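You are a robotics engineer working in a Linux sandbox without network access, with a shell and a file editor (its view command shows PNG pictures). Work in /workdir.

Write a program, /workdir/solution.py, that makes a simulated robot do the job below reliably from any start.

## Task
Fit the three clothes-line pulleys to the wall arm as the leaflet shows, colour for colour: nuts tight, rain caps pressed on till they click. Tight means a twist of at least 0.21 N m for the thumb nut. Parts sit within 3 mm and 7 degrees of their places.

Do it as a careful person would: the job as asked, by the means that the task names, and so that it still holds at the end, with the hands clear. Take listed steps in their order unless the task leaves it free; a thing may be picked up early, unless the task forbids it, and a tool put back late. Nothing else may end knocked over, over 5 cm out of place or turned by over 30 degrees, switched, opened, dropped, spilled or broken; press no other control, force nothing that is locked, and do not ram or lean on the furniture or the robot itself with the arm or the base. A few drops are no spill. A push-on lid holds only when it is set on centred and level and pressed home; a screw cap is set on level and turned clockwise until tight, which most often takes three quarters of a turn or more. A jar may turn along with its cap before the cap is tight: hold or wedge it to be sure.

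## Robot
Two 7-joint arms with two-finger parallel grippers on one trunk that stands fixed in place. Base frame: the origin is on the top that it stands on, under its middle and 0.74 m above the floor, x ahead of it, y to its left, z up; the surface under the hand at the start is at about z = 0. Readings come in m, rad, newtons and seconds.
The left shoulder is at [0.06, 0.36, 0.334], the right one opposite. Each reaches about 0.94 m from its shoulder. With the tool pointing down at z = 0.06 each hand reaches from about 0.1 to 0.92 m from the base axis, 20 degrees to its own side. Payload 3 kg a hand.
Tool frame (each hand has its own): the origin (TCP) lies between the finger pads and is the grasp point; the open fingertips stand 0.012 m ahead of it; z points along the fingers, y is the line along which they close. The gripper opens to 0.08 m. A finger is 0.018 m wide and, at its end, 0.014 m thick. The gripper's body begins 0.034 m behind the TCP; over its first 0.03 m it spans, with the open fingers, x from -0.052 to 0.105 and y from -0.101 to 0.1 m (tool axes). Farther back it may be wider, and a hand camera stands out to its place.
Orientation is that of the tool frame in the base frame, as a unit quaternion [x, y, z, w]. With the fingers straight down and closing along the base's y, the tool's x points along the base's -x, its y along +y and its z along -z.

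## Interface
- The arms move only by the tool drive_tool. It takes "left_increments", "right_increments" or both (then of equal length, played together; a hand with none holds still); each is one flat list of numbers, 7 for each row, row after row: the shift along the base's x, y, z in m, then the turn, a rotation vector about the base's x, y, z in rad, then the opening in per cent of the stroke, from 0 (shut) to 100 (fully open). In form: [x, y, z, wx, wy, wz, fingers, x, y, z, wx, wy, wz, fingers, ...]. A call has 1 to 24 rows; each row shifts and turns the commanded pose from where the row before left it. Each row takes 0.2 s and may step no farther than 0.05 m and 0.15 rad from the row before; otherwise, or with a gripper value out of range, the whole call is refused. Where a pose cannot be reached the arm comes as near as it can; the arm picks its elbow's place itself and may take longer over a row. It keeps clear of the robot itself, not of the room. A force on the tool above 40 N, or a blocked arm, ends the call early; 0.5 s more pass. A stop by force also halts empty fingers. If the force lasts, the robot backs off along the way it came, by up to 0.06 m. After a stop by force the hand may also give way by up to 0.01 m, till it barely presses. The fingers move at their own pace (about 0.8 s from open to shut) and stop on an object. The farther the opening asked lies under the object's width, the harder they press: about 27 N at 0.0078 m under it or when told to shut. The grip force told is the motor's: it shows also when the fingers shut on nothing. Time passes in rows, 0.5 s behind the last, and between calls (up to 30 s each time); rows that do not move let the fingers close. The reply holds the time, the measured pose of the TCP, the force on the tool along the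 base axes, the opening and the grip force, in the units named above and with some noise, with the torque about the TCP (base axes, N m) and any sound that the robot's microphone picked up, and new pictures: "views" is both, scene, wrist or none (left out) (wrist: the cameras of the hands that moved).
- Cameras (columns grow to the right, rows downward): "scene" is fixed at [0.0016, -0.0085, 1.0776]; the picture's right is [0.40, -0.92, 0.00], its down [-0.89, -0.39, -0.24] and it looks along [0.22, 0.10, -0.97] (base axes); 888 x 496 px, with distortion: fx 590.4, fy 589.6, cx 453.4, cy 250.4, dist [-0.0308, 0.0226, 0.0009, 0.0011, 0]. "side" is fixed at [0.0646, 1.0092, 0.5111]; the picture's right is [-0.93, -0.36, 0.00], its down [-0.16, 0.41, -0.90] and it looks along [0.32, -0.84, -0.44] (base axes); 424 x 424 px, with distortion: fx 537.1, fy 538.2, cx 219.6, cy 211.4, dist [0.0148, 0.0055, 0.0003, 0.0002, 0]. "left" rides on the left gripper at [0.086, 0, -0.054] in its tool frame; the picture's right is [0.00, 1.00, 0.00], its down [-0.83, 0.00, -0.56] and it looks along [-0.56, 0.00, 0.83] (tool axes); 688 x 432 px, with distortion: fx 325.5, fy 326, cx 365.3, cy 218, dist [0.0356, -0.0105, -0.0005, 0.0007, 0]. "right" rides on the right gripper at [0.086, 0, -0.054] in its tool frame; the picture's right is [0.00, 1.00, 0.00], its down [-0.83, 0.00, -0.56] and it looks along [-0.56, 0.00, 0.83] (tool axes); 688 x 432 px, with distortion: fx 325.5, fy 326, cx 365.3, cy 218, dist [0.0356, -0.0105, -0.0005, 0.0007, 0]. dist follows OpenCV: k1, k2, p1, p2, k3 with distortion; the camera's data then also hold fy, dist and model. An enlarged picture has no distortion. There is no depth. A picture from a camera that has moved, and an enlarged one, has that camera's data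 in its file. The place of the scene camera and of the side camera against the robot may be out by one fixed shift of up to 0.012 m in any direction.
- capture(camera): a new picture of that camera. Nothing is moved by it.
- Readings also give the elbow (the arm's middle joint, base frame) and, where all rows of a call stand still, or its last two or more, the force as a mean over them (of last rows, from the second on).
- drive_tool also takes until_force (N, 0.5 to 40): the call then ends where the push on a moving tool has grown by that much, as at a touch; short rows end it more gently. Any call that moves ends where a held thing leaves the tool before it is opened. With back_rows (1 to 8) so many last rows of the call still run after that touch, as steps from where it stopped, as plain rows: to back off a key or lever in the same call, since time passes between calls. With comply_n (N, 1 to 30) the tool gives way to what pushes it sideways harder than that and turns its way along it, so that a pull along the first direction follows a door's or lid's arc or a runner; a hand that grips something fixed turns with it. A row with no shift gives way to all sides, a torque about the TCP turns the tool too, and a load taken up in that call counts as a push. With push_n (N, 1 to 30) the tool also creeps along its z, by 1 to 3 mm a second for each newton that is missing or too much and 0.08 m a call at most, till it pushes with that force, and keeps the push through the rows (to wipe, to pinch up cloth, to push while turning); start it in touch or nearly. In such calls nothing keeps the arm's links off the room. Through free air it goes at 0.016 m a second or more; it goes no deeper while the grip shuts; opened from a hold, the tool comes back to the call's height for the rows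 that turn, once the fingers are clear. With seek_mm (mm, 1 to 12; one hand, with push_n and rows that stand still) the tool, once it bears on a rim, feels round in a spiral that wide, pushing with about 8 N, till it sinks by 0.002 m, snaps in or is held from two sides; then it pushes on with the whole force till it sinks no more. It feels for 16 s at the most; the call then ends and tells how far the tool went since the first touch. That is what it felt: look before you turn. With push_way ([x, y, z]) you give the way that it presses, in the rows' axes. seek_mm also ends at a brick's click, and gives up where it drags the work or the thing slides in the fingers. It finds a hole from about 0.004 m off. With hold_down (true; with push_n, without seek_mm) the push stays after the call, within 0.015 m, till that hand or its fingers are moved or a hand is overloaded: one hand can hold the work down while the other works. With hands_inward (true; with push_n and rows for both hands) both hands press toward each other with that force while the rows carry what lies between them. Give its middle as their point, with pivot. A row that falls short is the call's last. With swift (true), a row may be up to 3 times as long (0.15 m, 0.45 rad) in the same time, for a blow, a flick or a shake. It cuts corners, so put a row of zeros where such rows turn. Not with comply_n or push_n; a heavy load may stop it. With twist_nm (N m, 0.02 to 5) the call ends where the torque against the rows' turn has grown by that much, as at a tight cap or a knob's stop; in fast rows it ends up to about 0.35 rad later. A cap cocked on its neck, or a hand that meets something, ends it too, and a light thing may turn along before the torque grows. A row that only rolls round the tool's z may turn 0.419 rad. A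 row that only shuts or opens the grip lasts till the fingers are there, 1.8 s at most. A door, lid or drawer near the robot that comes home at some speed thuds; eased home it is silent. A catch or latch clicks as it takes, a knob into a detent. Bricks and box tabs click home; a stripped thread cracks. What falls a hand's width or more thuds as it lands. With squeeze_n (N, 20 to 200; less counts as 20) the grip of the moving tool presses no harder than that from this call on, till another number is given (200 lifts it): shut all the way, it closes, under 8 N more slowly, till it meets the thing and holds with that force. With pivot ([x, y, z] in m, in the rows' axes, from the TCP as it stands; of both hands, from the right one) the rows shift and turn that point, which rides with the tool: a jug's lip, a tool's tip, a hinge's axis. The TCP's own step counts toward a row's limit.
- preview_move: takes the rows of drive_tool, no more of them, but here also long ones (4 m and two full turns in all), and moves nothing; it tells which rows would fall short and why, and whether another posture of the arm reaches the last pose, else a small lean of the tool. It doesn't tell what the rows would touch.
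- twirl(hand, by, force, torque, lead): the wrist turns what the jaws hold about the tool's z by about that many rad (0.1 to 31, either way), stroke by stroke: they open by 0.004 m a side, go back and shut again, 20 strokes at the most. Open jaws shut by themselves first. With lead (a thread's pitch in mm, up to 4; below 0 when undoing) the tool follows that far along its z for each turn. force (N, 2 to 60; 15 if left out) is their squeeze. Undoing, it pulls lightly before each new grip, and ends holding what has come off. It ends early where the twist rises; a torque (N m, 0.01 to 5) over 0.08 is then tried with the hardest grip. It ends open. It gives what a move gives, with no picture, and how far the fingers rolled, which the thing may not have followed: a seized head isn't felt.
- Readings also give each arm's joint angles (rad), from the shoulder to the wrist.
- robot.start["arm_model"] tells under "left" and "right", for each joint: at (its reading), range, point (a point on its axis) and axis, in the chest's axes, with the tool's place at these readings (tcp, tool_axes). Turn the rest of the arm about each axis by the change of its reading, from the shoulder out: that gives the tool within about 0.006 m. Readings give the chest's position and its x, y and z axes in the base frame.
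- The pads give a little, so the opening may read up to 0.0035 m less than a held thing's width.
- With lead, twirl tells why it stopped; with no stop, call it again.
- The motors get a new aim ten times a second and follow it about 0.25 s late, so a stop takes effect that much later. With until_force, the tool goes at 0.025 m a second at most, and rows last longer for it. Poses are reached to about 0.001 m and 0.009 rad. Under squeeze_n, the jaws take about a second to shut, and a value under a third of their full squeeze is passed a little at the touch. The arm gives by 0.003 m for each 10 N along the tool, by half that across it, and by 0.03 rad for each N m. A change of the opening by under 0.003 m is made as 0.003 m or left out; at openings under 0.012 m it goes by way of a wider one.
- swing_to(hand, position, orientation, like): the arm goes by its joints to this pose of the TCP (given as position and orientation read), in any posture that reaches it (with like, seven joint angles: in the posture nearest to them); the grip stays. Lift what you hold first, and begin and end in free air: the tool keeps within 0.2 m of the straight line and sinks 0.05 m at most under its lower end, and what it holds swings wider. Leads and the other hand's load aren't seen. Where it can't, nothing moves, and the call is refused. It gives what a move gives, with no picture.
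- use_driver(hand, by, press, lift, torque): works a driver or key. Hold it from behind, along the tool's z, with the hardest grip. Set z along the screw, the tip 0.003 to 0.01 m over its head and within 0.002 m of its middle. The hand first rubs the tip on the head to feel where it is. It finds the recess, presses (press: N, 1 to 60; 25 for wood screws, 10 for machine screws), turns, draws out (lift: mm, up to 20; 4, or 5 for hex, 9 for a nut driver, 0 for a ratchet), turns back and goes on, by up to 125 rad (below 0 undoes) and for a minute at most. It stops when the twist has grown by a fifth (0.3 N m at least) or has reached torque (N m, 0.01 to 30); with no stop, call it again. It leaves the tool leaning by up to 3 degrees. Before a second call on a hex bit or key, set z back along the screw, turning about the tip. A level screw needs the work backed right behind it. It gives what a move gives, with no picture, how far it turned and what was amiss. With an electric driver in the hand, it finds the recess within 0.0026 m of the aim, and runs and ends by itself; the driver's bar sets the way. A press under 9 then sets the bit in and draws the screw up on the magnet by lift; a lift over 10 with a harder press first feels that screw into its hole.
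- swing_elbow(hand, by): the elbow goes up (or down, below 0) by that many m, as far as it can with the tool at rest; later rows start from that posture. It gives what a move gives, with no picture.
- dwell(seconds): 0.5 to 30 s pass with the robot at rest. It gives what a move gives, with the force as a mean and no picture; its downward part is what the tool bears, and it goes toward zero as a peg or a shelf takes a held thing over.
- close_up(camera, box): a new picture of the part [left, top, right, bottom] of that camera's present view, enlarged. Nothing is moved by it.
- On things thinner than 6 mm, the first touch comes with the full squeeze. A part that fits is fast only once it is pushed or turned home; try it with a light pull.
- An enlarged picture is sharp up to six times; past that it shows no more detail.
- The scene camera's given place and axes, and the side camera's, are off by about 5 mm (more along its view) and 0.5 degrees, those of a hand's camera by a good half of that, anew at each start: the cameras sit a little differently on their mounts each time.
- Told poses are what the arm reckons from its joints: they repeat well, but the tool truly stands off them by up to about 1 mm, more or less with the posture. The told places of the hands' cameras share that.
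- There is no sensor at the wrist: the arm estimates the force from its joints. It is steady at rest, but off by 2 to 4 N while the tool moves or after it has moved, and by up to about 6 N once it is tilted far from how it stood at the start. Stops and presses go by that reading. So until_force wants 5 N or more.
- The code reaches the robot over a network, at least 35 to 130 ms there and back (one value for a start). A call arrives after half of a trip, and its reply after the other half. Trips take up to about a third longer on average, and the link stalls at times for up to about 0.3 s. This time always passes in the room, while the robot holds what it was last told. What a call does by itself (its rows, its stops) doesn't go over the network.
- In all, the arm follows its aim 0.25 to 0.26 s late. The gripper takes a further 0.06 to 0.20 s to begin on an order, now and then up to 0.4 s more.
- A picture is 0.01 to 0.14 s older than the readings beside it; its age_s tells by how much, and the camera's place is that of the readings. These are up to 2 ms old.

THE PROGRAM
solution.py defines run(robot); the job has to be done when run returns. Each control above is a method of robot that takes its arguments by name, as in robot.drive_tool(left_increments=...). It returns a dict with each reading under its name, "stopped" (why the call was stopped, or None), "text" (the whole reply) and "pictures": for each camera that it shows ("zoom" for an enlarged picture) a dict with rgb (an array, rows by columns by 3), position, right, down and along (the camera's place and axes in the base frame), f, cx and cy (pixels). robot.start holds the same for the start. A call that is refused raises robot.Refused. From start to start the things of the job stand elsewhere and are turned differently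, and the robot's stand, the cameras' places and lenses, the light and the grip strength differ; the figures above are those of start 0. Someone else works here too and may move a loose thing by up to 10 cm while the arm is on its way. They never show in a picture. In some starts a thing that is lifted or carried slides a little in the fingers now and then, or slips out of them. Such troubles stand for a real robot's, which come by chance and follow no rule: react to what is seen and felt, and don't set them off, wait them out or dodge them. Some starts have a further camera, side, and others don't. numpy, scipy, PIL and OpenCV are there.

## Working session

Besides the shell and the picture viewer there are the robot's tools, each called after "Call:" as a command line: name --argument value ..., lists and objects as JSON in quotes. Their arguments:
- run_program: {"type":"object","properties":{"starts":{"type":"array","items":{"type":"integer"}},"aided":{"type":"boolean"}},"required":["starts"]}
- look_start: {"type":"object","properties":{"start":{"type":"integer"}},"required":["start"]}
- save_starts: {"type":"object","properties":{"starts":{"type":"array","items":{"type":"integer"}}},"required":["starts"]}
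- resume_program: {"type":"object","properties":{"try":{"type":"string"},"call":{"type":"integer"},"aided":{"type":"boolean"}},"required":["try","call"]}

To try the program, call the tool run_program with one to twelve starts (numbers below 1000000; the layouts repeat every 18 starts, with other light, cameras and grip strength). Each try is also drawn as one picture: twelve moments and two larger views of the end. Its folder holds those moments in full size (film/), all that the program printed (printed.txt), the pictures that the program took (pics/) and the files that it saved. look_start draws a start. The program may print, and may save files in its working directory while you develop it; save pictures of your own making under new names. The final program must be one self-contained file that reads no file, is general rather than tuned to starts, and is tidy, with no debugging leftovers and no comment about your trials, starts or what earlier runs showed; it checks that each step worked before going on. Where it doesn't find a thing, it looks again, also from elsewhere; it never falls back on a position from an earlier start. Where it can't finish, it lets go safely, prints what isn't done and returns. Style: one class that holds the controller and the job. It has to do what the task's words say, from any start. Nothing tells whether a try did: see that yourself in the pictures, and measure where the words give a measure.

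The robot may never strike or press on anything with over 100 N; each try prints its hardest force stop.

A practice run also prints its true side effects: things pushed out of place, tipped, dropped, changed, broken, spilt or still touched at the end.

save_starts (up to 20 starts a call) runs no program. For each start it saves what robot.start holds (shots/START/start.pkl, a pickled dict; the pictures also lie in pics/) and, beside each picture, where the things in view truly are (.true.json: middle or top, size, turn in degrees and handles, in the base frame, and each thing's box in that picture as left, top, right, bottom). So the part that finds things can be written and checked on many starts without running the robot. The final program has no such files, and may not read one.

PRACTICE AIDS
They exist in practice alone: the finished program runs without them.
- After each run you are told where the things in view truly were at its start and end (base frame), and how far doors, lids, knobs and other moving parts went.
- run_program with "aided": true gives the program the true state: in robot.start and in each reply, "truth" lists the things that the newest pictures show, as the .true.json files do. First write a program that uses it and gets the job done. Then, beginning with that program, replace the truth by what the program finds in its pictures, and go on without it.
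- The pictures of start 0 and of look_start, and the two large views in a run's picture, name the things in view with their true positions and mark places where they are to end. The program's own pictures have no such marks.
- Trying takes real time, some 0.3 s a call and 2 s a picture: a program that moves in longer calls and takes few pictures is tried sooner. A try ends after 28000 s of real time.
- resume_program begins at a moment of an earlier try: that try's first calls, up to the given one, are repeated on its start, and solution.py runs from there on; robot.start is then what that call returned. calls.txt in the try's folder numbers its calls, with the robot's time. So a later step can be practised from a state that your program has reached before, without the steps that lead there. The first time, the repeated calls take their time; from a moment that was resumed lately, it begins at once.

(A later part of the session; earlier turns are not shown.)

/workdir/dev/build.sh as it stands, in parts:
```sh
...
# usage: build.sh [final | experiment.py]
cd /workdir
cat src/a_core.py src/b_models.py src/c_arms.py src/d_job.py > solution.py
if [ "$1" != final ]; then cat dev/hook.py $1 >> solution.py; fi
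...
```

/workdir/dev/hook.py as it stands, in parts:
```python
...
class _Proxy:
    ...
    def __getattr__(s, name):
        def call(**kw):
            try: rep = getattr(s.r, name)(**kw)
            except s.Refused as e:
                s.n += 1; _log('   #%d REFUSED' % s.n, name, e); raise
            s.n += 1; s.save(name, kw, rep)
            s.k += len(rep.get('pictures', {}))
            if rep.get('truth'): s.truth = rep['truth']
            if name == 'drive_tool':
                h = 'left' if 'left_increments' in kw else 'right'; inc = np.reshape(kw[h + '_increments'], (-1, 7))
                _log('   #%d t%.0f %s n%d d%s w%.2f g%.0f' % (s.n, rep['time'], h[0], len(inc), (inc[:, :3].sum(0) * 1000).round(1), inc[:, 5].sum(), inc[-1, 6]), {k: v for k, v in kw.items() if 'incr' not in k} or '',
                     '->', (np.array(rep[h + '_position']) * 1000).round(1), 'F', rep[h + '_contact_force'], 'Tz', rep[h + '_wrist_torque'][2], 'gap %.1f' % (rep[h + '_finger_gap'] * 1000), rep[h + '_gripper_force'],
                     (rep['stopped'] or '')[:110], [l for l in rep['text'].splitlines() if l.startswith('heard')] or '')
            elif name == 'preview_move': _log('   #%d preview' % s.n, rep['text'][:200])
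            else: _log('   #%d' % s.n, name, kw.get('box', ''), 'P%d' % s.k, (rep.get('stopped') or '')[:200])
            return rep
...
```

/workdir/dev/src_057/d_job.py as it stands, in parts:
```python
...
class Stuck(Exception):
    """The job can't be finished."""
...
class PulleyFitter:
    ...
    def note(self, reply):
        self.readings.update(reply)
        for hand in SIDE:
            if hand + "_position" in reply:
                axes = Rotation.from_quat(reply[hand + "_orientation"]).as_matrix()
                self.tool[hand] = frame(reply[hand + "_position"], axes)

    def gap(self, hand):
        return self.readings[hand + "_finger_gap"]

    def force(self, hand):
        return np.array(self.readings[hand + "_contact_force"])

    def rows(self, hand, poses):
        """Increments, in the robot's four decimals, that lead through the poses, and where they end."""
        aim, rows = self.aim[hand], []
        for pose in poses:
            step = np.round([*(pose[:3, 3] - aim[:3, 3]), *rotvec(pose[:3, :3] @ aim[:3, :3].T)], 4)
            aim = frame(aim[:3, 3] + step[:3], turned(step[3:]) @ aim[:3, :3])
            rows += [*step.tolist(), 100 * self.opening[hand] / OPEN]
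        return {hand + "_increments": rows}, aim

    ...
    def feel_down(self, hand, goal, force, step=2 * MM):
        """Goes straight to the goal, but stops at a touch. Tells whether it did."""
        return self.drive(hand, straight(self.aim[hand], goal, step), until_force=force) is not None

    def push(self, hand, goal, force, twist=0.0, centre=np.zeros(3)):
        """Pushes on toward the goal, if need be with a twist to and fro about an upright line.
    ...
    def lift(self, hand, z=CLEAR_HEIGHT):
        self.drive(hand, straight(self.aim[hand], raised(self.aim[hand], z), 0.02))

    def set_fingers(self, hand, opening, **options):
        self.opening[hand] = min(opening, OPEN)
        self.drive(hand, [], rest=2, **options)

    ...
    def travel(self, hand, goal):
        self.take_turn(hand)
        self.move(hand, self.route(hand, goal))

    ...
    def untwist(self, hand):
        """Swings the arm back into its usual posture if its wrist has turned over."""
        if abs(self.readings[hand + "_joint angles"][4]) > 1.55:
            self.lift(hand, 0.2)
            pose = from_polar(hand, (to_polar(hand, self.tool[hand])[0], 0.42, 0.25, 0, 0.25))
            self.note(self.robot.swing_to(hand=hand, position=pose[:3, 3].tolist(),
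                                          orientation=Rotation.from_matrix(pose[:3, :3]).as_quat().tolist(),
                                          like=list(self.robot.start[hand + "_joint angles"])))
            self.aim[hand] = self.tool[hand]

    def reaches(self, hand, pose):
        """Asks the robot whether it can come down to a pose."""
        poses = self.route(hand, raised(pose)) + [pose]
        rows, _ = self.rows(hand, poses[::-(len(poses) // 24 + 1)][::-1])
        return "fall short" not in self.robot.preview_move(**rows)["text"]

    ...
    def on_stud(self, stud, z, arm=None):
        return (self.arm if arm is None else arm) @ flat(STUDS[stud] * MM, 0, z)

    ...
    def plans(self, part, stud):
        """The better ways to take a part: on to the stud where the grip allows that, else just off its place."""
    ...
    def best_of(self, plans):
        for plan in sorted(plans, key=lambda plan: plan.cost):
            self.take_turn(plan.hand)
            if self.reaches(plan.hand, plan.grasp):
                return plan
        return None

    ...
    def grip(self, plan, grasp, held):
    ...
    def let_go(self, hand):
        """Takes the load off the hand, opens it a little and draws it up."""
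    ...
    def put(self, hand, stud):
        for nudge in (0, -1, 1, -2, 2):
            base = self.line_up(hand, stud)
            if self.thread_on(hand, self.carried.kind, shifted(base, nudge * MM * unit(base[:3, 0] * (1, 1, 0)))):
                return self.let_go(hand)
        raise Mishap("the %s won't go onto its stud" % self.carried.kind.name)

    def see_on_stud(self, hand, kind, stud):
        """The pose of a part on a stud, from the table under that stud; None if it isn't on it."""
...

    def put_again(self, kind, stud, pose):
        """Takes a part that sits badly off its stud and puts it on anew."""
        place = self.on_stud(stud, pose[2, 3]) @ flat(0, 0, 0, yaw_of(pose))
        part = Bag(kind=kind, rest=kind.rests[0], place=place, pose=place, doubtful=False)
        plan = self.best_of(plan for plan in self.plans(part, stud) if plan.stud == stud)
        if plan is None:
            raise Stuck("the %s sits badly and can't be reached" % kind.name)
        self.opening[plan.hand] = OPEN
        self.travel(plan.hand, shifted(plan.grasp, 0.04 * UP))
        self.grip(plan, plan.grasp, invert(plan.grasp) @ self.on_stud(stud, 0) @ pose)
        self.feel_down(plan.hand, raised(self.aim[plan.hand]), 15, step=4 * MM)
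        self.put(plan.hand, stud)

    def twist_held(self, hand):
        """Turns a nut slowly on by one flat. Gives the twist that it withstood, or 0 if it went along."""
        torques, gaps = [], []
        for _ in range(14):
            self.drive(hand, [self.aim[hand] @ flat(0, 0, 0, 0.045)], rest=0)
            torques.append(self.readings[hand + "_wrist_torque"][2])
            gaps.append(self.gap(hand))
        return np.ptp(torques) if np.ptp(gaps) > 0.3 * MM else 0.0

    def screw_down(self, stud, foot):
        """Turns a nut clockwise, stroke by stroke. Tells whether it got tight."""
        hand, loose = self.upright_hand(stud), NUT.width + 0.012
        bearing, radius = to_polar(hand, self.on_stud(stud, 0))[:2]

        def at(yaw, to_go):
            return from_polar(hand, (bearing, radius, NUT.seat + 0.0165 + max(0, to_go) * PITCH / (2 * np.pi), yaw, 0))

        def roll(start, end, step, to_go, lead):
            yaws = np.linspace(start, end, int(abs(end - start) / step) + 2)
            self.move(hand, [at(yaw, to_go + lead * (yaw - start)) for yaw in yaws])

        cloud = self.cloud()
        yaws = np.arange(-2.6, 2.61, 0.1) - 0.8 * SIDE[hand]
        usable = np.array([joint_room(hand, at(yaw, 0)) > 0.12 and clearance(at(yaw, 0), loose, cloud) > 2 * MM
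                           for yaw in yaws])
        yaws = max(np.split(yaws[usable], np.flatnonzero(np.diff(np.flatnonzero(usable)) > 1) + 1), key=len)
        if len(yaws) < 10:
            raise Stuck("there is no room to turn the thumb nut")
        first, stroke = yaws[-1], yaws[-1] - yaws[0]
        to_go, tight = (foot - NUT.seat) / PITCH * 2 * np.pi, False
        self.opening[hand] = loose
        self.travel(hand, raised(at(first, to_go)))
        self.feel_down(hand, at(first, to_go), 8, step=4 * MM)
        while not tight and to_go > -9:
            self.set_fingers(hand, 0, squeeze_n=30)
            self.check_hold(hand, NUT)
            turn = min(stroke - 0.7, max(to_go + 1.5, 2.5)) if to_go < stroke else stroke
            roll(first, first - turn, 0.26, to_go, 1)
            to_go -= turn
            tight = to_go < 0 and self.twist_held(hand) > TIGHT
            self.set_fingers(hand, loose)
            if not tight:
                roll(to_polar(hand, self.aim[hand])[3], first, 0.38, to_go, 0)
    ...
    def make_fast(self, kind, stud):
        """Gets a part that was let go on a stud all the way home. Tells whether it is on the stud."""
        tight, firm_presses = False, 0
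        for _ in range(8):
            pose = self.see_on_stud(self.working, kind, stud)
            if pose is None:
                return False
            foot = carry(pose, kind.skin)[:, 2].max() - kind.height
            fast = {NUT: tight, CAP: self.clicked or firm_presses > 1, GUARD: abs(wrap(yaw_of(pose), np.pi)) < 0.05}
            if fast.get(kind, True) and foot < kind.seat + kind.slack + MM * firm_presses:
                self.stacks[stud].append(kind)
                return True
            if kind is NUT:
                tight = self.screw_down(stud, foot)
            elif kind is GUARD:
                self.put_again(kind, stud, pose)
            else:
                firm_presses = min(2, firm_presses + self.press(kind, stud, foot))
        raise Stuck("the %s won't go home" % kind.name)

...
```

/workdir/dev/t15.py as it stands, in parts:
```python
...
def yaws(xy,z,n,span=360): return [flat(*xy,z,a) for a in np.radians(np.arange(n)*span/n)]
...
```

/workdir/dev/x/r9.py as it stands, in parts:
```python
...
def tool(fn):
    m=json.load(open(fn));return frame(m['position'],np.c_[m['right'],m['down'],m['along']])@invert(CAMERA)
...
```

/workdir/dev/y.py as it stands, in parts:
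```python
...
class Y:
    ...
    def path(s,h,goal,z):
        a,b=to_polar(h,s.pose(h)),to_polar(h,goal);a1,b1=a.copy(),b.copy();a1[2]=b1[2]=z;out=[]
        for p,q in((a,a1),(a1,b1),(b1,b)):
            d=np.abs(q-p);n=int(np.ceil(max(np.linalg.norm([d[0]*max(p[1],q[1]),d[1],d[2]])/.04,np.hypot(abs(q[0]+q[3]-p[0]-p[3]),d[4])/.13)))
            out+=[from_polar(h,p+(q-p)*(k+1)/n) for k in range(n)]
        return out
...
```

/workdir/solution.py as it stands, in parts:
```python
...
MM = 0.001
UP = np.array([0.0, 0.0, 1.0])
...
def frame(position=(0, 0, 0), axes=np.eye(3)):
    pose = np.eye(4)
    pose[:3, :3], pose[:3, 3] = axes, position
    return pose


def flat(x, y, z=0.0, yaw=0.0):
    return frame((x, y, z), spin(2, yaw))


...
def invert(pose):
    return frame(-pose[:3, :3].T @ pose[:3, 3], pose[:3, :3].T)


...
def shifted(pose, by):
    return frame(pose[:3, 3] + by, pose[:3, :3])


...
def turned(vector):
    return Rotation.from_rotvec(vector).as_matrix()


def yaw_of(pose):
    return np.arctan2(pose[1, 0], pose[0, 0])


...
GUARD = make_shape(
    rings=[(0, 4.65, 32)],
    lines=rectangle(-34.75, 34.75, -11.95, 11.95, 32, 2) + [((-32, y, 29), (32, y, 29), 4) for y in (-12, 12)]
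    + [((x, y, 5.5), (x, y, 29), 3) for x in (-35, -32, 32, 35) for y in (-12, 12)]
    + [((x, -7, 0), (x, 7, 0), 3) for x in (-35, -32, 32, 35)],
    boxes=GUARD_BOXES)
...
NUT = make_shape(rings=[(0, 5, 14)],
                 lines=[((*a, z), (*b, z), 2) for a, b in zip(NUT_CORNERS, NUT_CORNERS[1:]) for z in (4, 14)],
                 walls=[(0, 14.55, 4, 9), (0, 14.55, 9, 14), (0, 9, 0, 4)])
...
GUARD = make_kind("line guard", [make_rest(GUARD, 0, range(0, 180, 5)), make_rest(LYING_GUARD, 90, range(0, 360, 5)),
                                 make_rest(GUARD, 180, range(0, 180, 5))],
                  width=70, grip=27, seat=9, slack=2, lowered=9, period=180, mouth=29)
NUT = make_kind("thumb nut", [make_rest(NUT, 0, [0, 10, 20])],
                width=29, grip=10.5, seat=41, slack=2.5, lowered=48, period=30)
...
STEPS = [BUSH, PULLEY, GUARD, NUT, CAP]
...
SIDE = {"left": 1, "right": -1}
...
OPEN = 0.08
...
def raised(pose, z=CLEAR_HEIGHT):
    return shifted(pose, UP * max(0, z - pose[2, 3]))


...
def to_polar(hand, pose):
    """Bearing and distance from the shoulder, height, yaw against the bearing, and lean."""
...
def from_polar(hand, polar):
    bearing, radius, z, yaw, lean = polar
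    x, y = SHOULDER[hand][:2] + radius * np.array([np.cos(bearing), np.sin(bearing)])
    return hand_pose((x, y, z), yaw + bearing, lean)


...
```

```bash
cd /workdir; python3 - <<'E'
p='src/d_job.py';s=open(p).read()
def rep(a,b):
    global s
    assert s.count(a)==1,a
    s=s.replace(a,b)
old=s[s.index('        if abs(self.readings[hand + "_joint angles"][4]) > 1.55:'):s.index("    def reaches(self")]
rep(old,'''        for height, radius in ((0.2, 0.42), (0.3, 0.46), (0.38, 0.38)):
            if abs(self.readings[hand + "_joint angles"][4]) < 1.55:
                return
            self.lift(hand, height)
            pose = from_polar(hand, (to_polar(hand, self.tool[hand])[0], radius, 0.25, 0, 0.25))
            try:
                self.note(self.robot.swing_to(hand=hand, position=pose[:3, 3].tolist(),
                                              orientation=Rotation.from_matrix(pose[:3, :3]).as_quat().tolist(),
                                              like=list(self.robot.start[hand + "_joint angles"])))
            except self.robot.Refused:
                continue
            self.aim[hand] = self.tool[hand]

''')
old=s[s.index("    def put_again(self"):s.index("    def twist_held(self")]
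rep(old,'''    def grip_on_stud(self, kind, stud, pose):
        """Takes hold of a part on a stud, given its pose from the table under that stud. Gives the hand."""
        place = self.on_stud(stud, pose[2, 3]) @ flat(0, 0, 0, yaw_of(pose))
        part = Bag(kind=kind, rest=kind.rests[0], place=place, pose=place, doubtful=False)
        plan = self.best_of(plan for plan in self.plans(part, stud) if plan.stud == stud)
        if plan is None:
            raise Stuck("the %s sits badly and can't be reached" % kind.name)
        self.opening[plan.hand] = OPEN
        self.travel(plan.hand, shifted(plan.grasp, 0.04 * UP))
        self.grip(plan, plan.grasp, invert(plan.grasp) @ self.on_stud(stud, 0) @ pose)
        return plan.hand

    def put_again(self, kind, stud, pose):
        """Takes a part that sits badly off its stud and puts it on anew."""
        hand = self.grip_on_stud(kind, stud, pose)
        self.feel_down(hand, raised(self.aim[hand]), 15, step=4 * MM)
        self.put(hand, stud)

    def reseat_guard(self, stud, nut_foot):
        """Loosens a nut and works the guard under it back into its slots."""
        self.turn_nut(stud, nut_foot, undo=True)
        self.see_on_stud(self.working, NUT, stud)
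        hand = self.grip_on_stud(GUARD, stud, flat(0, 0, GUARD.seat + nut_foot - NUT.seat))
        self.carried = None  # the nut keeps it on the stud
        self.push(hand, shifted(self.aim[hand], -0.009 * UP), 12, 0.05, self.on_stud(stud, 0)[:3, 3])
        self.let_go(hand)

''')
rep('''    def screw_down(self, stud, foot):
        """Turns a nut clockwise, stroke by stroke. Tells whether it got tight."""''','''    def turn_nut(self, stud, foot, undo=False):
        """Screws a nut down, stroke by stroke, or undoes it by one stroke. Tells whether it is then tight."""''')
rep("first, stroke = yaws[-1], yaws[-1] - yaws[0]","first, stroke = yaws[0 if undo else -1], yaws[-1] - yaws[0]")
rep('''        while not tight and to_go > -9:
''','''        if undo:
            self.set_fingers(hand, 0, squeeze_n=40)
            roll(first, first + stroke, 0.26, to_go, 1)
            self.set_fingers(hand, loose)
        while not undo and not tight and to_go > -9:
''')
rep('''            if kind is NUT:
                tight = self.screw_down(stud, foot)
''','''            if kind is NUT and tight:  # tight but too high: its guard has left the slots
                self.reseat_guard(stud, foot)
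                tight = False
            elif kind is NUT:
                tight = self.turn_nut(stud, foot)
''')
open(p,'w').write(s)
E
sed -i 's/screw_down/turn_nut reseat_guard/' dev/hook.py
dev/build.sh final; awk 'length>120' solution.py | wc -l; grep -n screw_down solution.py
cat > dev/x/mock.py <<'E'
import sys;sys.path.insert(0,'/workdir')
from solution import *
np.set_printoptions(precision=2,suppress=True,linewidth=160)
class R:
    class Refused(Exception): pass
    def __init__(s,T): s.T=dict(T);s.gap={h:.08 for h in T};s.w=.029;s.q5=0;s.start={h+'_joint angles':[0]*7 for h in T};s.n=0
    def rep(s):
        d=dict(text='',stopped=None)
        for h,T in s.T.items(): d.update({h+'_position':T[:3,3],h+'_orientation':Rotation.from_matrix(T[:3,:3]).as_quat(),h+'_finger_gap':s.gap[h],h+'_contact_force':[0,0,0],h+'_joint angles':[0,0,0,0,s.q5,0,0]})
        return d
    def drive_tool(s,**k):
        h='left' if 'left_increments' in k else 'right';inc=np.reshape(k[h+'_increments'],(-1,7));assert len(inc)<=24
        for r in inc:
            assert np.linalg.norm(r[:3])<=.05 and (np.linalg.norm(r[3:6])<=.15 or np.linalg.norm(r[3:5])<1e-3 and abs(r[5])<.419),r
            s.T[h]=frame(s.T[h][:3,3]+r[:3],turned(r[3:6])@s.T[h][:3,:3])
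        g=inc[-1,6]*.0008
        if g==0 and s.gap[h]>.075: s.w=.07
        s.gap[h]=g or s.w
        print(h,len(inc),(to_polar(h,s.T[h])*[57.3,1000,1000,57.3,57.3]).round(),(s.T[h][:3,3]*1000).round(),s.gap[h],{a:b for a,b in k.items() if 'incr' not in a});return s.rep()
    def preview_move(s,**k): return dict(text='ok')
    def swing_to(s,**k):
        s.n+=1;print('swing',np.round(k['position'],3))
        if s.n<2: raise s.Refused('no')
        s.q5=0;s.T[k['hand']]=frame(k['position'],Rotation.from_quat(k['orientation']).as_matrix());return s.rep()
f=PulleyFitter.__new__(PulleyFitter);f.stacks=[STEPS[:4],STEPS[:3],STEPS[:3]];f.arm=flat(.286,.073,0,np.radians(-94));f.loose=[];f.trays=[];f.leaflet=None
f.robot=R({h:from_polar(h,(.5*SIDE[h],.39,.33,0,.25)) for h in SIDE});f.readings={};f.tool={};f.note(f.robot.rep());f.aim=dict(f.tool);f.opening={h:OPEN for h in SIDE};f.working='right';f.clicked=False;f.carried=None
f.see_on_stud=lambda h,*a:f.set_fingers(h,OPEN)
f.reseat_guard(1,.0443)
f.robot.q5=2;f.note(f.robot.rep());f.untwist('right');print(f.aim['right'][:3,3])
E
python3 dev/x/mock.py; rm -rf dev/src_058; cp -r src dev/src_058; cp runs/057_start40009/solution.py dev/solution_057.py
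```

```text
1495 solution.py
0
right 24 [  62.  488.  115. -103.   -0.] [286.  73. 115.] 0.04100000000000001 {}
right 1 [  62.  488.  115. -103.   -0.] [286.  73. 115.] 0.04100000000000001 {}
right 15 [  62.  488.   61. -103.   -0.] [286.  73.  61.] 0.04100000000000001 {'until_force': 8}
right 2 [  62.  488.   61. -103.   -0.] [286.  73.  61.] 0.029 {'squeeze_n': 40}
right 23 [ 62. 488.  62. 195.   0.] [286.  73.  62.] 0.029 {}
right 2 [ 62. 488.  62. 195.   0.] [286.  73.  62.] 0.04100000000000001 {}
right 4 [ 62. 488. 115. 195.   0.] [286.  73. 115.] 0.04100000000000001 {}
right 2 [ 62. 488. 115. 195.   0.] [286.  73. 115.] 0.08 {}
right 24 [ 10. 432. 238.  83.   8.] [ 485. -282.  238.] 0.08 {}
right 19 [-29. 390. 330.  -0.  14.] [ 402. -547.  330.] 0.08 {}
left 20 [-52. 365.  83.  48.  -0.] [286.  73.  83.] 0.08 {}
left 2 [-52. 365.  68.  48.  -0.] [286.  73.  68.] 0.08 {}
left 8 [-52. 365.  43.  48.  -0.] [286.  73.  43.] 0.08 {'until_force': 8}
left 2 [-52. 365.  43.  48.  -0.] [286.  73.  43.] 0.07 {'squeeze_n': 30}
left 24 [-52. 365.  34.  48.  -0.] [286.  73.  34.] 0.07 {'until_force': 12}
left 2 [-52. 365.  34.  48.  -0.] [286.  73.  34.] 0.08 {}
left 6 [-52. 365. 115.  48.  -0.] [286.  73. 115.] 0.08 {}
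right 2 [-29. 390. 330.  -0.  14.] [ 402. -547.  330.] 0.08 {}
swing [ 0.43 -0.56  0.25]
right 2 [-29. 390. 330.  -0.  14.] [ 402. -547.  330.] 0.08 {}
swing [ 0.46 -0.58  0.25]
[ 0.46 -0.58  0.25]
```

Call:
run_program --starts '[40009,50006,50007,50008,50009,50010,50011,50012,50013,50014,50015,50016]'

```text
start 40009: the program ran to its end; ended at 961 s after 505 calls; force stops 0; side effects: none; picture: runs/058_start40009/film.png
truly, at the start (base frame, m): wall arm middle [0.289, 0.106, 0.034], turned -91.0 degrees; axle bush middle [0.193, 0.352, 0.016], turned -83.0 degrees; green pulley middle [0.365, 0.461, 0.013], turned -83.0 degrees; line guard middle [0.192, -0.136, 0.02], turned -3.0 degrees; axle bush middle [0.284, 0.363, 0.016], turned -83.0 degrees; red pulley middle [0.182, 0.439, 0.013], turned -83.0 degrees; line guard middle [0.291, -0.141, 0.02], turned -3.0 degrees; axle bush middle [0.375, 0.375, 0.016], turned -83.0 degrees; blue pulley middle [0.273, 0.45, 0.013], turned -83.0 degrees; line guard middle [0.39, -0.146, 0.02], turned -3.0 degrees; thumb nut middle [0.196, -0.196, 0.011], turned -93.0 degrees; rain cap middle [0.194, -0.25, 0.013], turned -93.0 degrees; thumb nut middle [0.288, -0.201, 0.011], turned -93.0 degrees; rain cap middle [0.286, -0.255, 0.013], turned -93.0 degrees; thumb nut middle [0.38, -0.205, 0.011], turned -93.0 degrees; rain cap middle [0.377, -0.259, 0.013], turned -93.0 degrees
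truly, at the end (base frame, m): wall arm middle [0.287, 0.105, 0.034], turned -92.0 degrees; axle bush middle [0.282, -0.02, 0.026], turned -113.0 degrees; green pulley middle [0.291, 0.18, 0.027], turned -176.0 degrees; line guard middle [0.281, -0.021, 0.025], turned -92.0 degrees; axle bush middle [0.285, 0.08, 0.026], turned 165.0 degrees; red pulley middle [0.285, 0.079, 0.027], turned -95.0 degrees; line guard middle [0.286, 0.08, 0.025], turned -93.0 degrees; axle bush middle [0.291, 0.18, 0.026], turned -146.0 degrees; blue pulley middle [0.282, -0.02, 0.027], turned 168.0 degrees; line guard middle [0.29, 0.179, 0.025], turned -93.0 degrees; thumb nut middle [0.281, -0.02, 0.048], turned -86.0 degrees; rain cap middle [0.281, -0.02, 0.068], turned -96.0 degrees; thumb nut middle [0.286, 0.08, 0.048], turned -55.0 degrees; rain cap middle [0.286, 0.08, 0.068], turned -80.0 degrees; thumb nut middle [0.29, 0.18, 0.048], turned -55.0 degrees; rain cap middle [0.29, 0.18, 0.068], turned -81.0 degrees
All three pulleys are fitted.

start 50006: the program ran to its end; ended at 956 s after 505 calls; force stops 0; side effects: none; picture: runs/058_start50006/film.png
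truly, at the start (base frame, m): wall arm middle [0.342, 0.167, 0.034], turned -89.0 degrees; axle bush middle [0.252, 0.429, 0.016], turned -93.0 degrees; green pulley middle [0.44, 0.507, 0.013], turned -93.0 degrees; line guard middle [0.225, -0.101, 0.02], turned 5.0 degrees; axle bush middle [0.343, 0.425, 0.016], turned -93.0 degrees; red pulley middle [0.256, 0.516, 0.013], turned -93.0 degrees; line guard middle [0.324, -0.092, 0.02], turned 5.0 degrees; axle bush middle [0.435, 0.42, 0.016], turned -93.0 degrees; blue pulley middle [0.348, 0.512, 0.013], turned -93.0 degrees; line guard middle [0.423, -0.084, 0.02], turned 5.0 degrees; thumb nut middle [0.238, -0.16, 0.011], turned -85.0 degrees; rain cap middle [0.242, -0.214, 0.013], turned -85.0 degrees; thumb nut middle [0.329, -0.152, 0.011], turned -85.0 degrees; rain cap middle [0.334, -0.206, 0.013], turned -85.0 degrees; thumb nut middle [0.421, -0.144, 0.011], turned -85.0 degrees; rain cap middle [0.426, -0.198, 0.013], turned -85.0 degrees
truly, at the end (base frame, m): wall arm middle [0.341, 0.168, 0.034], turned -89.0 degrees; axle bush middle [0.343, 0.044, 0.026], turned 156.0 degrees; green pulley middle [0.34, 0.244, 0.027], turned -152.0 degrees; line guard middle [0.344, 0.043, 0.025], turned -89.0 degrees; axle bush middle [0.341, 0.144, 0.026], turned 150.0 degrees; red pulley middle [0.341, 0.143, 0.027], turned -167.0 degrees; line guard middle [0.341, 0.142, 0.025], turned -89.0 degrees; axle bush middle [0.34, 0.243, 0.026], turned -159.0 degrees; blue pulley middle [0.344, 0.043, 0.027], turned 175.0 degrees; line guard middle [0.339, 0.242, 0.025], turned -89.0 degrees; thumb nut middle [0.344, 0.043, 0.048], turned -45.0 degrees; rain cap middle [0.344, 0.043, 0.068], turned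 -111.0 degrees; thumb nut middle [0.342, 0.143, 0.048], turned -49.0 degrees; rain cap middle [0.342, 0.143, 0.068], turned -99.0 degrees; thumb nut middle [0.34, 0.243, 0.048], turned -47.0 degrees; rain cap middle [0.34, 0.243, 0.068], turned -99.0 degrees
All three pulleys are fitted.

start 50007: the program ran to its end; ended at 549 s after 206 calls; force stops 2, the hardest at 55 N; side effects: none; picture: runs/058_start50007/film.png
truly, at the start (base frame, m): wall arm middle [0.335, 0.17, 0.034], turned -90.0 degrees; axle bush middle [0.253, 0.428, 0.016], turned -90.0 degrees; green pulley middle [0.437, 0.515, 0.013], turned -90.0 degrees; line guard middle [0.236, -0.119, 0.02], turned 2.0 degrees; axle bush middle [0.345, 0.428, 0.016], turned -90.0 degrees; red pulley middle [0.253, 0.515, 0.013], turned -90.0 degrees; line guard middle [0.336, -0.115, 0.02], turned 2.0 degrees; axle bush middle [0.437, 0.428, 0.016], turned -90.0 degrees; blue pulley middle [0.345, 0.515, 0.013], turned -90.0 degrees; line guard middle [0.435, -0.111, 0.02], turned 2.0 degrees; thumb nut middle [0.246, -0.179, 0.011], turned -88.0 degrees; rain cap middle [0.248, -0.233, 0.013], turned -88.0 degrees; thumb nut middle [0.338, -0.175, 0.011], turned -88.0 degrees; rain cap middle [0.34, -0.229, 0.013], turned -88.0 degrees; thumb nut middle [0.43, -0.171, 0.011], turned -88.0 degrees; rain cap middle [0.432, -0.225, 0.013], turned -88.0 degrees
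truly, at the end (base frame, m): wall arm middle [0.334, 0.167, 0.034], turned -90.0 degrees; axle bush middle [0.334, 0.142, 0.029], turned 150.0 degrees; green pulley middle [0.437, 0.515, 0.013], turned -90.0 degrees; line guard middle [0.236, -0.119, 0.02], turned 2.0 degrees; axle bush middle [0.342, 0.162, 0.026], turned 167.0 degrees; red pulley middle [0.253, 0.515, 0.013], turned -90.0 degrees; line guard middle [0.336, -0.115, 0.02], turned 2.0 degrees; axle bush middle [0.334, 0.242, 0.026], turned -136.0 degrees; blue pulley middle [0.345, 0.515, 0.013], turned -90.0 degrees; line guard middle [0.435, -0.111, 0.02], turned 2.0 degrees; thumb nut middle [0.246, -0.179, 0.011], turned -88.0 degrees; rain cap middle [0.248, -0.233, 0.013], turned -88.0 degrees; thumb nut middle [0.338, -0.175, 0.011], turned -88.0 degrees; rain cap middle [0.34, -0.229, 0.013], turned -88.0 degrees; thumb nut middle [0.43, -0.171, 0.011], turned -88.0 degrees; rain cap middle [0.432, -0.225, 0.013], turned -88.0 degrees
Trying again: stopped in row 21 (left hand): the held thing left the tool; the commanded pose is now the measured one
Not finished: the axle bush won't go home
Stud 1 from the wall plate still lacks: pulley, line guard, thumb nut, rain cap
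Stud 2 from the wall plate still lacks: axle bush, pulley, line guard, thumb nut, rain cap
Stud 3 from the wall plate still lacks: axle bush, pulley, line guard, thumb nut, rain cap

start 50008: the program ran to its end; ended at 1024 s after 521 calls; force stops 0; side effects: none; picture: runs/058_start50008/film.png
truly, at the start (base frame, m): wall arm middle [0.342, 0.06, 0.034], turned -89.0 degrees; axle bush middle [0.231, 0.328, 0.016], turned -89.0 degrees; green pulley middle [0.413, 0.419, 0.013], turned -89.0 degrees; line guard middle [0.226, -0.219, 0.02], turned 2.0 degrees; axle bush middle [0.323, 0.33, 0.016], turned -89.0 degrees; red pulley middle [0.229, 0.415, 0.013], turned -89.0 degrees; line guard middle [0.325, -0.215, 0.02], turned 2.0 degrees; axle bush middle [0.415, 0.333, 0.016], turned -89.0 degrees; blue pulley middle [0.321, 0.417, 0.013], turned -89.0 degrees; line guard middle [0.424, -0.211, 0.02], turned 2.0 degrees; thumb nut middle [0.235, -0.278, 0.011], turned -88.0 degrees; rain cap middle [0.238, -0.332, 0.013], turned -88.0 degrees; thumb nut middle [0.327, -0.275, 0.011], turned -88.0 degrees; rain cap middle [0.33, -0.329, 0.013], turned -88.0 degrees; thumb nut middle [0.419, -0.271, 0.011], turned -88.0 degrees; rain cap middle [0.421, -0.325, 0.013], turned -88.0 degrees
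truly, at the end (base frame, m): wall arm middle [0.343, 0.06, 0.034], turned -89.0 degrees; axle bush middle [0.346, -0.065, 0.026], turned -130.0 degrees; green pulley middle [0.341, 0.134, 0.027], turned -162.0 degrees; line guard middle [0.346, -0.065, 0.025], turned -89.0 degrees; axle bush middle [0.343, 0.035, 0.026], turned 157.0 degrees; red pulley middle [0.343, 0.035, 0.027], turned -118.0 degrees; line guard middle [0.343, 0.035, 0.025], turned -89.0 degrees; axle bush middle [0.341, 0.134, 0.026], turned -154.0 degrees; blue pulley middle [0.346, -0.066, 0.027], turned -177.0 degrees; line guard middle [0.341, 0.135, 0.025], turned -89.0 degrees; thumb nut middle [0.346, -0.065, 0.048], turned -79.0 degrees; rain cap middle [0.346, -0.065, 0.068], turned -102.0 degrees; thumb nut middle [0.343, 0.035, 0.048], turned -50.0 degrees; rain cap middle [0.343, 0.035, 0.068], turned 6.0 degrees; thumb nut middle [0.341, 0.135, 0.048], turned -19.0 degrees; rain cap middle [0.341, 0.135, 0.068], turned 35.0 degrees
Trying again: the line guard is not where it was
All three pulleys are fitted.

start 50009: the program ran to its end; ended at 997 s after 513 calls; force stops 0; side effects: none; picture: runs/058_start50009/film.png
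truly, at the start (base frame, m): wall arm middle [0.286, 0.189, 0.034], turned -90.0 degrees; axle bush middle [0.207, 0.429, 0.016], turned -89.0 degrees; green pulley middle [0.39, 0.519, 0.013], turned -89.0 degrees; line guard middle [0.187, -0.077, 0.02], turned -11.0 degrees; axle bush middle [0.299, 0.431, 0.016], turned -89.0 degrees; red pulley middle [0.206, 0.516, 0.013], turned -89.0 degrees; line guard middle [0.284, -0.096, 0.02], turned -11.0 degrees; axle bush middle [0.391, 0.432, 0.016], turned -89.0 degrees; blue pulley middle [0.298, 0.518, 0.013], turned -89.0 degrees; line guard middle [0.382, -0.116, 0.02], turned -11.0 degrees; thumb nut middle [0.182, -0.137, 0.011], turned -101.0 degrees; rain cap middle [0.172, -0.19, 0.013], turned -101.0 degrees; thumb nut middle [0.272, -0.155, 0.011], turned -101.0 degrees; rain cap middle [0.262, -0.208, 0.013], turned -101.0 degrees; thumb nut middle [0.363, -0.173, 0.011], turned -101.0 degrees; rain cap middle [0.352, -0.226, 0.013], turned -101.0 degrees
truly, at the end (base frame, m): wall arm middle [0.286, 0.189, 0.034], turned -90.0 degrees; axle bush middle [0.285, 0.064, 0.026], turned 137.0 degrees; green pulley middle [0.287, 0.264, 0.027], turned -180.0 degrees; line guard middle [0.285, 0.063, 0.025], turned -91.0 degrees; axle bush middle [0.286, 0.164, 0.026], turned 165.0 degrees; red pulley middle [0.286, 0.164, 0.027], turned -179.0 degrees; line guard middle [0.286, 0.164, 0.025], turned -91.0 degrees; axle bush middle [0.287, 0.264, 0.026], turned -141.0 degrees; blue pulley middle [0.286, 0.063, 0.027], turned 165.0 degrees; line guard middle [0.286, 0.264, 0.025], turned -91.0 degrees; thumb nut middle [0.285, 0.064, 0.048], turned -79.0 degrees; rain cap middle [0.285, 0.064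, 0.068], turned -101.0 degrees; thumb nut middle [0.286, 0.164, 0.048], turned -81.0 degrees; rain cap middle [0.286, 0.164, 0.068], turned -73.0 degrees; thumb nut middle [0.287, 0.264, 0.048], turned -50.0 degrees; rain cap middle [0.287, 0.264, 0.068], turned -88.0 degrees
Trying again: the axle bush is not where it was
All three pulleys are fitted.

start 50010: the program ran to its end; ended at 973 s after 502 calls; force stops 0; side effects: none; picture: runs/058_start50010/film.png
truly, at the start (base frame, m): wall arm middle [0.335, 0.17, 0.034], turned -90.0 degrees; axle bush middle [0.231, 0.429, 0.016], turned -94.0 degrees; green pulley middle [0.421, 0.502, 0.013], turned -94.0 degrees; line guard middle [0.247, -0.099, 0.02], turned -1.0 degrees; axle bush middle [0.323, 0.422, 0.016], turned -94.0 degrees; red pulley middle [0.238, 0.516, 0.013], turned -94.0 degrees; line guard middle [0.346, -0.1, 0.02], turned -1.0 degrees; axle bush middle [0.414, 0.415, 0.016], turned -94.0 degrees; blue pulley middle [0.329, 0.509, 0.013], turned -94.0 degrees; line guard middle [0.446, -0.101, 0.02], turned -1.0 degrees; thumb nut middle [0.254, -0.159, 0.011], turned -91.0 degrees; rain cap middle [0.253, -0.213, 0.013], turned -91.0 degrees; thumb nut middle [0.346, -0.16, 0.011], turned -91.0 degrees; rain cap middle [0.345, -0.214, 0.013], turned -91.0 degrees; thumb nut middle [0.438, -0.161, 0.011], turned -91.0 degrees; rain cap middle [0.437, -0.215, 0.013], turned -91.0 degrees
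truly, at the end (base frame, m): wall arm middle [0.333, 0.169, 0.034], turned -90.0 degrees; axle bush middle [0.333, 0.044, 0.026], turned 165.0 degrees; green pulley middle [0.334, 0.244, 0.027], turned -80.0 degrees; line guard middle [0.333, 0.043, 0.025], turned -90.0 degrees; axle bush middle [0.333, 0.144, 0.026], turned 164.0 degrees; red pulley middle [0.334, 0.144, 0.027], turned -138.0 degrees; line guard middle [0.333, 0.144, 0.025], turned -90.0 degrees; axle bush middle [0.333, 0.244, 0.026], turned -140.0 degrees; blue pulley middle [0.333, 0.044, 0.027], turned 159.0 degrees; line guard middle [0.334, 0.244, 0.025], turned -90.0 degrees; thumb nut middle [0.333, 0.044, 0.048], turned -77.0 degrees; rain cap middle [0.333, 0.044, 0.068], turned -75.0 degrees; thumb nut middle [0.333, 0.144, 0.048], turned -60.0 degrees; rain cap middle [0.333, 0.144, 0.068], turned -90.0 degrees; thumb nut middle [0.334, 0.244, 0.048], turned -48.0 degrees; rain cap middle [0.334, 0.244, 0.068], turned -90.0 degrees
All three pulleys are fitted.

start 50011: the program ran to its end; ended at 985 s after 512 calls; force stops 0; side effects: none; picture: runs/058_start50011/film.png
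truly, at the start (base frame, m): wall arm middle [0.285, 0.17, 0.034], turned -90.0 degrees; axle bush middle [0.197, 0.426, 0.016], turned -89.0 degrees; green pulley middle [0.379, 0.515, 0.013], turned -89.0 degrees; line guard middle [0.186, -0.096, 0.02], turned -1.0 degrees; axle bush middle [0.289, 0.427, 0.016], turned -89.0 degrees; red pulley middle [0.195, 0.513, 0.013], turned -89.0 degrees; line guard middle [0.285, -0.098, 0.02], turned -1.0 degrees; axle bush middle [0.381, 0.428, 0.016], turned -89.0 degrees; blue pulley middle [0.287, 0.514, 0.013], turned -89.0 degrees; line guard middle [0.384, -0.1, 0.02], turned -1.0 degrees; thumb nut middle [0.192, -0.156, 0.011], turned -91.0 degrees; rain cap middle [0.191, -0.21, 0.013], turned -91.0 degrees; thumb nut middle [0.284, -0.158, 0.011], turned -91.0 degrees; rain cap middle [0.283, -0.212, 0.013], turned -91.0 degrees; thumb nut middle [0.376, -0.16, 0.011], turned -91.0 degrees; rain cap middle [0.375, -0.214, 0.013], turned -91.0 degrees
truly, at the end (base frame, m): wall arm middle [0.284, 0.172, 0.034], turned -90.0 degrees; axle bush middle [0.284, 0.047, 0.026], turned 154.0 degrees; green pulley middle [0.285, 0.248, 0.027], turned -164.0 degrees; line guard middle [0.284, 0.047, 0.025], turned -90.0 degrees; axle bush middle [0.284, 0.147, 0.026], turned 165.0 degrees; red pulley middle [0.284, 0.148, 0.027], turned -135.0 degrees; line guard middle [0.284, 0.147, 0.025], turned -90.0 degrees; axle bush middle [0.284, 0.247, 0.026], turned -149.0 degrees; blue pulley middle [0.285, 0.047, 0.027], turned -179.0 degrees; line guard middle [0.284, 0.247, 0.025], turned -90.0 degrees; thumb nut middle [0.284, 0.047, 0.048], turned -101.0 degrees; rain cap middle [0.284, 0.047, 0.068], turned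 -106.0 degrees; thumb nut middle [0.284, 0.147, 0.048], turned -82.0 degrees; rain cap middle [0.284, 0.147, 0.068], turned -105.0 degrees; thumb nut middle [0.284, 0.247, 0.048], turned -54.0 degrees; rain cap middle [0.284, 0.247, 0.068], turned -92.0 degrees
All three pulleys are fitted.

start 50012: the program ran to its end; ended at 974 s after 524 calls; force stops 0; side effects: none; picture: runs/058_start50012/film.png
truly, at the start (base frame, m): wall arm middle [0.34, 0.106, 0.034], turned -89.0 degrees; axle bush middle [0.238, 0.382, 0.016], turned -93.0 degrees; green pulley middle [0.427, 0.459, 0.013], turned -93.0 degrees; line guard middle [0.244, -0.149, 0.02], turned 2.0 degrees; axle bush middle [0.33, 0.377, 0.016], turned -93.0 degrees; red pulley middle [0.243, 0.469, 0.013], turned -93.0 degrees; line guard middle [0.343, -0.146, 0.02], turned 2.0 degrees; axle bush middle [0.422, 0.372, 0.016], turned -93.0 degrees; blue pulley middle [0.335, 0.464, 0.013], turned -93.0 degrees; line guard middle [0.442, -0.142, 0.02], turned 2.0 degrees; thumb nut middle [0.253, -0.209, 0.011], turned -88.0 degrees; rain cap middle [0.255, -0.263, 0.013], turned -88.0 degrees; thumb nut middle [0.345, -0.206, 0.011], turned -88.0 degrees; rain cap middle [0.347, -0.26, 0.013], turned -88.0 degrees; thumb nut middle [0.437, -0.202, 0.011], turned -88.0 degrees; rain cap middle [0.439, -0.256, 0.013], turned -88.0 degrees
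truly, at the end (base frame, m): wall arm middle [0.34, 0.104, 0.034], turned -89.0 degrees; axle bush middle [0.342, -0.021, 0.026], turned 156.0 degrees; green pulley middle [0.34, 0.18, 0.027], turned -152.0 degrees; line guard middle [0.342, -0.021, 0.025], turned -90.0 degrees; axle bush middle [0.341, 0.079, 0.026], turned 150.0 degrees; red pulley middle [0.341, 0.079, 0.027], turned 178.0 degrees; line guard middle [0.34, 0.08, 0.025], turned -90.0 degrees; axle bush middle [0.339, 0.18, 0.026], turned -157.0 degrees; blue pulley middle [0.342, -0.021, 0.027], turned 171.0 degrees; line guard middle [0.34, 0.179, 0.025], turned -90.0 degrees; thumb nut middle [0.341, -0.021, 0.048], turned -55.0 degrees; rain cap middle [0.341, -0.021, 0.068], turned -103.0 degrees; thumb nut middle [0.341, 0.079, 0.048], turned -46.0 degrees; rain cap middle [0.341, 0.079, 0.068], turned -102.0 degrees; thumb nut middle [0.34, 0.179, 0.048], turned -46.0 degrees; rain cap middle [0.34, 0.179, 0.068], turned -89.0 degrees
Trying again: stopped in row 5 (left hand): the held thing left the tool; the commanded pose is now the measured one
All three pulleys are fitted.

start 50013: the program ran to its end; ended at 1055 s after 529 calls; force stops 1, the hardest at 50 N; side effects: none; picture: runs/058_start50013/film.png
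truly, at the start (base frame, m): wall arm middle [0.335, 0.17, 0.034], turned -90.0 degrees; axle bush middle [0.245, 0.413, 0.016], turned -85.0 degrees; green pulley middle [0.421, 0.515, 0.013], turned -85.0 degrees; line guard middle [0.231, -0.114, 0.02], turned 5.0 degrees; axle bush middle [0.337, 0.421, 0.016], turned -85.0 degrees; red pulley middle [0.238, 0.5, 0.013], turned -85.0 degrees; line guard middle [0.33, -0.105, 0.02], turned 5.0 degrees; axle bush middle [0.429, 0.429, 0.016], turned -85.0 degrees; blue pulley middle [0.33, 0.508, 0.013], turned -85.0 degrees; line guard middle [0.429, -0.097, 0.02], turned 5.0 degrees; thumb nut middle [0.243, -0.173, 0.011], turned -85.0 degrees; rain cap middle [0.248, -0.227, 0.013], turned -85.0 degrees; thumb nut middle [0.335, -0.165, 0.011], turned -85.0 degrees; rain cap middle [0.34, -0.219, 0.013], turned -85.0 degrees; thumb nut middle [0.427, -0.157, 0.011], turned -85.0 degrees; rain cap middle [0.431, -0.211, 0.013], turned -85.0 degrees
truly, at the end (base frame, m): wall arm middle [0.334, 0.17, 0.034], turned -91.0 degrees; axle bush middle [0.333, 0.045, 0.026], turned 176.0 degrees; green pulley middle [0.335, 0.245, 0.027], turned -85.0 degrees; line guard middle [0.332, 0.045, 0.025], turned 89.0 degrees; axle bush middle [0.334, 0.144, 0.026], turned 156.0 degrees; red pulley middle [0.334, 0.144, 0.027], turned 169.0 degrees; line guard middle [0.334, 0.144, 0.025], turned 89.0 degrees; axle bush middle [0.335, 0.245, 0.026], turned -144.0 degrees; blue pulley middle [0.333, 0.045, 0.027], turned 173.0 degrees; line guard middle [0.335, 0.245, 0.025], turned -91.0 degrees; thumb nut middle [0.332, 0.045, 0.048], turned -83.0 degrees; rain cap middle [0.332, 0.045, 0.068], turned -100.0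 degrees; thumb nut middle [0.333, 0.145, 0.048], turned -53.0 degrees; rain cap middle [0.333, 0.145, 0.068], turned -100.0 degrees; thumb nut middle [0.335, 0.245, 0.048], turned -51.0 degrees; rain cap middle [0.335, 0.245, 0.068], turned -100.0 degrees
All three pulleys are fitted.

start 50014: the program ran to its end; ended at 985 s after 508 calls; force stops 0; side effects: none; picture: runs/058_start50014/film.png
truly, at the start (base frame, m): wall arm middle [0.291, 0.081, 0.034], turned -90.0 degrees; axle bush middle [0.2, 0.33, 0.016], turned -90.0 degrees; green pulley middle [0.385, 0.417, 0.013], turned -90.0 degrees; line guard middle [0.198, -0.186, 0.02], turned -8.0 degrees; axle bush middle [0.292, 0.33, 0.016], turned -90.0 degrees; red pulley middle [0.201, 0.417, 0.013], turned -90.0 degrees; line guard middle [0.297, -0.2, 0.02], turned -8.0 degrees; axle bush middle [0.384, 0.33, 0.016], turned -90.0 degrees; blue pulley middle [0.293, 0.417, 0.013], turned -90.0 degrees; line guard middle [0.395, -0.213, 0.02], turned -8.0 degrees; thumb nut middle [0.198, -0.247, 0.011], turned -98.0 degrees; rain cap middle [0.19, -0.3, 0.013], turned -98.0 degrees; thumb nut middle [0.289, -0.259, 0.011], turned -98.0 degrees; rain cap middle [0.281, -0.313, 0.013], turned -98.0 degrees; thumb nut middle [0.38, -0.272, 0.011], turned -98.0 degrees; rain cap middle [0.373, -0.325, 0.013], turned -98.0 degrees
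truly, at the end (base frame, m): wall arm middle [0.292, 0.081, 0.034], turned -90.0 degrees; axle bush middle [0.292, -0.044, 0.026], turned -145.0 degrees; green pulley middle [0.293, 0.156, 0.027], turned -165.0 degrees; line guard middle [0.292, -0.044, 0.025], turned -90.0 degrees; axle bush middle [0.292, 0.056, 0.026], turned 165.0 degrees; red pulley middle [0.292, 0.056, 0.027], turned -105.0 degrees; line guard middle [0.292, 0.056, 0.025], turned -90.0 degrees; axle bush middle [0.293, 0.156, 0.026], turned -156.0 degrees; blue pulley middle [0.292, -0.045, 0.027], turned 180.0 degrees; line guard middle [0.293, 0.155, 0.025], turned -90.0 degrees; thumb nut middle [0.292, -0.044, 0.048], turned -108.0 degrees; rain cap middle [0.292, -0.044, 0.068], turned -85.0 degrees; thumb nut middle [0.292, 0.056, 0.048], turned -47.0 degrees; rain cap middle [0.292, 0.056, 0.068], turned -98.0 degrees; thumb nut middle [0.292, 0.156, 0.048], turned -47.0 degrees; rain cap middle [0.292, 0.156, 0.068], turned -98.0 degrees
All three pulleys are fitted.

start 50015: the program ran to its end; ended at 970 s after 497 calls; force stops 0; side effects: none; picture: runs/058_start50015/film.png
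truly, at the start (base frame, m): wall arm middle [0.285, 0.17, 0.034], turned -90.0 degrees; axle bush middle [0.211, 0.417, 0.016], turned -90.0 degrees; green pulley middle [0.395, 0.503, 0.013], turned -90.0 degrees; line guard middle [0.158, -0.115, 0.02], turned 0.0 degrees; axle bush middle [0.303, 0.417, 0.016], turned -90.0 degrees; red pulley middle [0.211, 0.504, 0.013], turned -90.0 degrees; line guard middle [0.258, -0.116, 0.02], turned 0.0 degrees; axle bush middle [0.395, 0.416, 0.016], turned -90.0 degrees; blue pulley middle [0.303, 0.504, 0.013], turned -90.0 degrees; line guard middle [0.357, -0.117, 0.02], turned 0.0 degrees; thumb nut middle [0.165, -0.175, 0.011], turned -90.0 degrees; rain cap middle [0.165, -0.229, 0.013], turned -90.0 degrees; thumb nut middle [0.257, -0.176, 0.011], turned -90.0 degrees; rain cap middle [0.257, -0.23, 0.013], turned -90.0 degrees; thumb nut middle [0.349, -0.177, 0.011], turned -90.0 degrees; rain cap middle [0.349, -0.231, 0.013], turned -90.0 degrees
truly, at the end (base frame, m): wall arm middle [0.285, 0.169, 0.034], turned -91.0 degrees; axle bush middle [0.284, 0.044, 0.026], turned 151.0 degrees; green pulley middle [0.286, 0.244, 0.027], turned -166.0 degrees; line guard middle [0.284, 0.044, 0.025], turned -91.0 degrees; axle bush middle [0.285, 0.144, 0.026], turned 154.0 degrees; red pulley middle [0.285, 0.145, 0.027], turned 180.0 degrees; line guard middle [0.285, 0.144, 0.025], turned -90.0 degrees; axle bush middle [0.286, 0.244, 0.026], turned -147.0 degrees; blue pulley middle [0.284, 0.043, 0.027], turned 179.0 degrees; line guard middle [0.286, 0.244, 0.025], turned -91.0 degrees; thumb nut middle [0.284, 0.044, 0.048], turned -86.0 degrees; rain cap middle [0.284, 0.044, 0.068], turned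 -105.0 degrees; thumb nut middle [0.285, 0.144, 0.048], turned -55.0 degrees; rain cap middle [0.285, 0.144, 0.068], turned -76.0 degrees; thumb nut middle [0.286, 0.244, 0.048], turned -55.0 degrees; rain cap middle [0.286, 0.244, 0.068], turned -42.0 degrees
Trying again: the rain cap is not where it was
All three pulleys are fitted.

start 50016: the program ran to its end; ended at 998 s after 571 calls; force stops 0; side effects: none; picture: runs/058_start50016/film.png
truly, at the start (base frame, m): wall arm middle [0.343, 0.187, 0.034], turned -91.0 degrees; axle bush middle [0.253, 0.428, 0.016], turned -90.0 degrees; green pulley middle [0.437, 0.515, 0.013], turned -90.0 degrees; line guard middle [0.221, -0.079, 0.02], turned 2.0 degrees; axle bush middle [0.345, 0.428, 0.016], turned -90.0 degrees; red pulley middle [0.253, 0.515, 0.013], turned -90.0 degrees; line guard middle [0.321, -0.075, 0.02], turned 2.0 degrees; axle bush middle [0.437, 0.428, 0.016], turned -90.0 degrees; blue pulley middle [0.345, 0.515, 0.013], turned -90.0 degrees; line guard middle [0.42, -0.072, 0.02], turned 2.0 degrees; thumb nut middle [0.231, -0.138, 0.011], turned -88.0 degrees; rain cap middle [0.233, -0.192, 0.013], turned -88.0 degrees; thumb nut middle [0.323, -0.135, 0.011], turned -88.0 degrees; rain cap middle [0.325, -0.189, 0.013], turned -88.0 degrees; thumb nut middle [0.415, -0.132, 0.011], turned -88.0 degrees; rain cap middle [0.417, -0.186, 0.013], turned -88.0 degrees
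truly, at the end (base frame, m): wall arm middle [0.343, 0.188, 0.034], turned -91.0 degrees; axle bush middle [0.34, 0.063, 0.026], turned 150.0 degrees; green pulley middle [0.344, 0.263, 0.027], turned -151.0 degrees; line guard middle [0.34, 0.062, 0.025], turned -91.0 degrees; axle bush middle [0.342, 0.163, 0.026], turned 152.0 degrees; red pulley middle [0.342, 0.162, 0.027], turned -165.0 degrees; line guard middle [0.342, 0.162, 0.025], turned -92.0 degrees; axle bush middle [0.344, 0.263, 0.026], turned -148.0 degrees; blue pulley middle [0.34, 0.063, 0.027], turned 178.0 degrees; line guard middle [0.344, 0.263, 0.025], turned -92.0 degrees; thumb nut middle [0.34, 0.063, 0.048], turned -81.0 degrees; rain cap middle [0.34, 0.063, 0.068], turned -88.0 degrees; thumb nut middle [0.342, 0.163, 0.048], turned -52.0 degrees; rain cap middle [0.342, 0.163, 0.068], turned -104.0 degrees; thumb nut middle [0.344, 0.263, 0.048], turned -51.0 degrees; rain cap middle [0.344, 0.263, 0.068], turned -104.0 degrees
All three pulleys are fitted.
```

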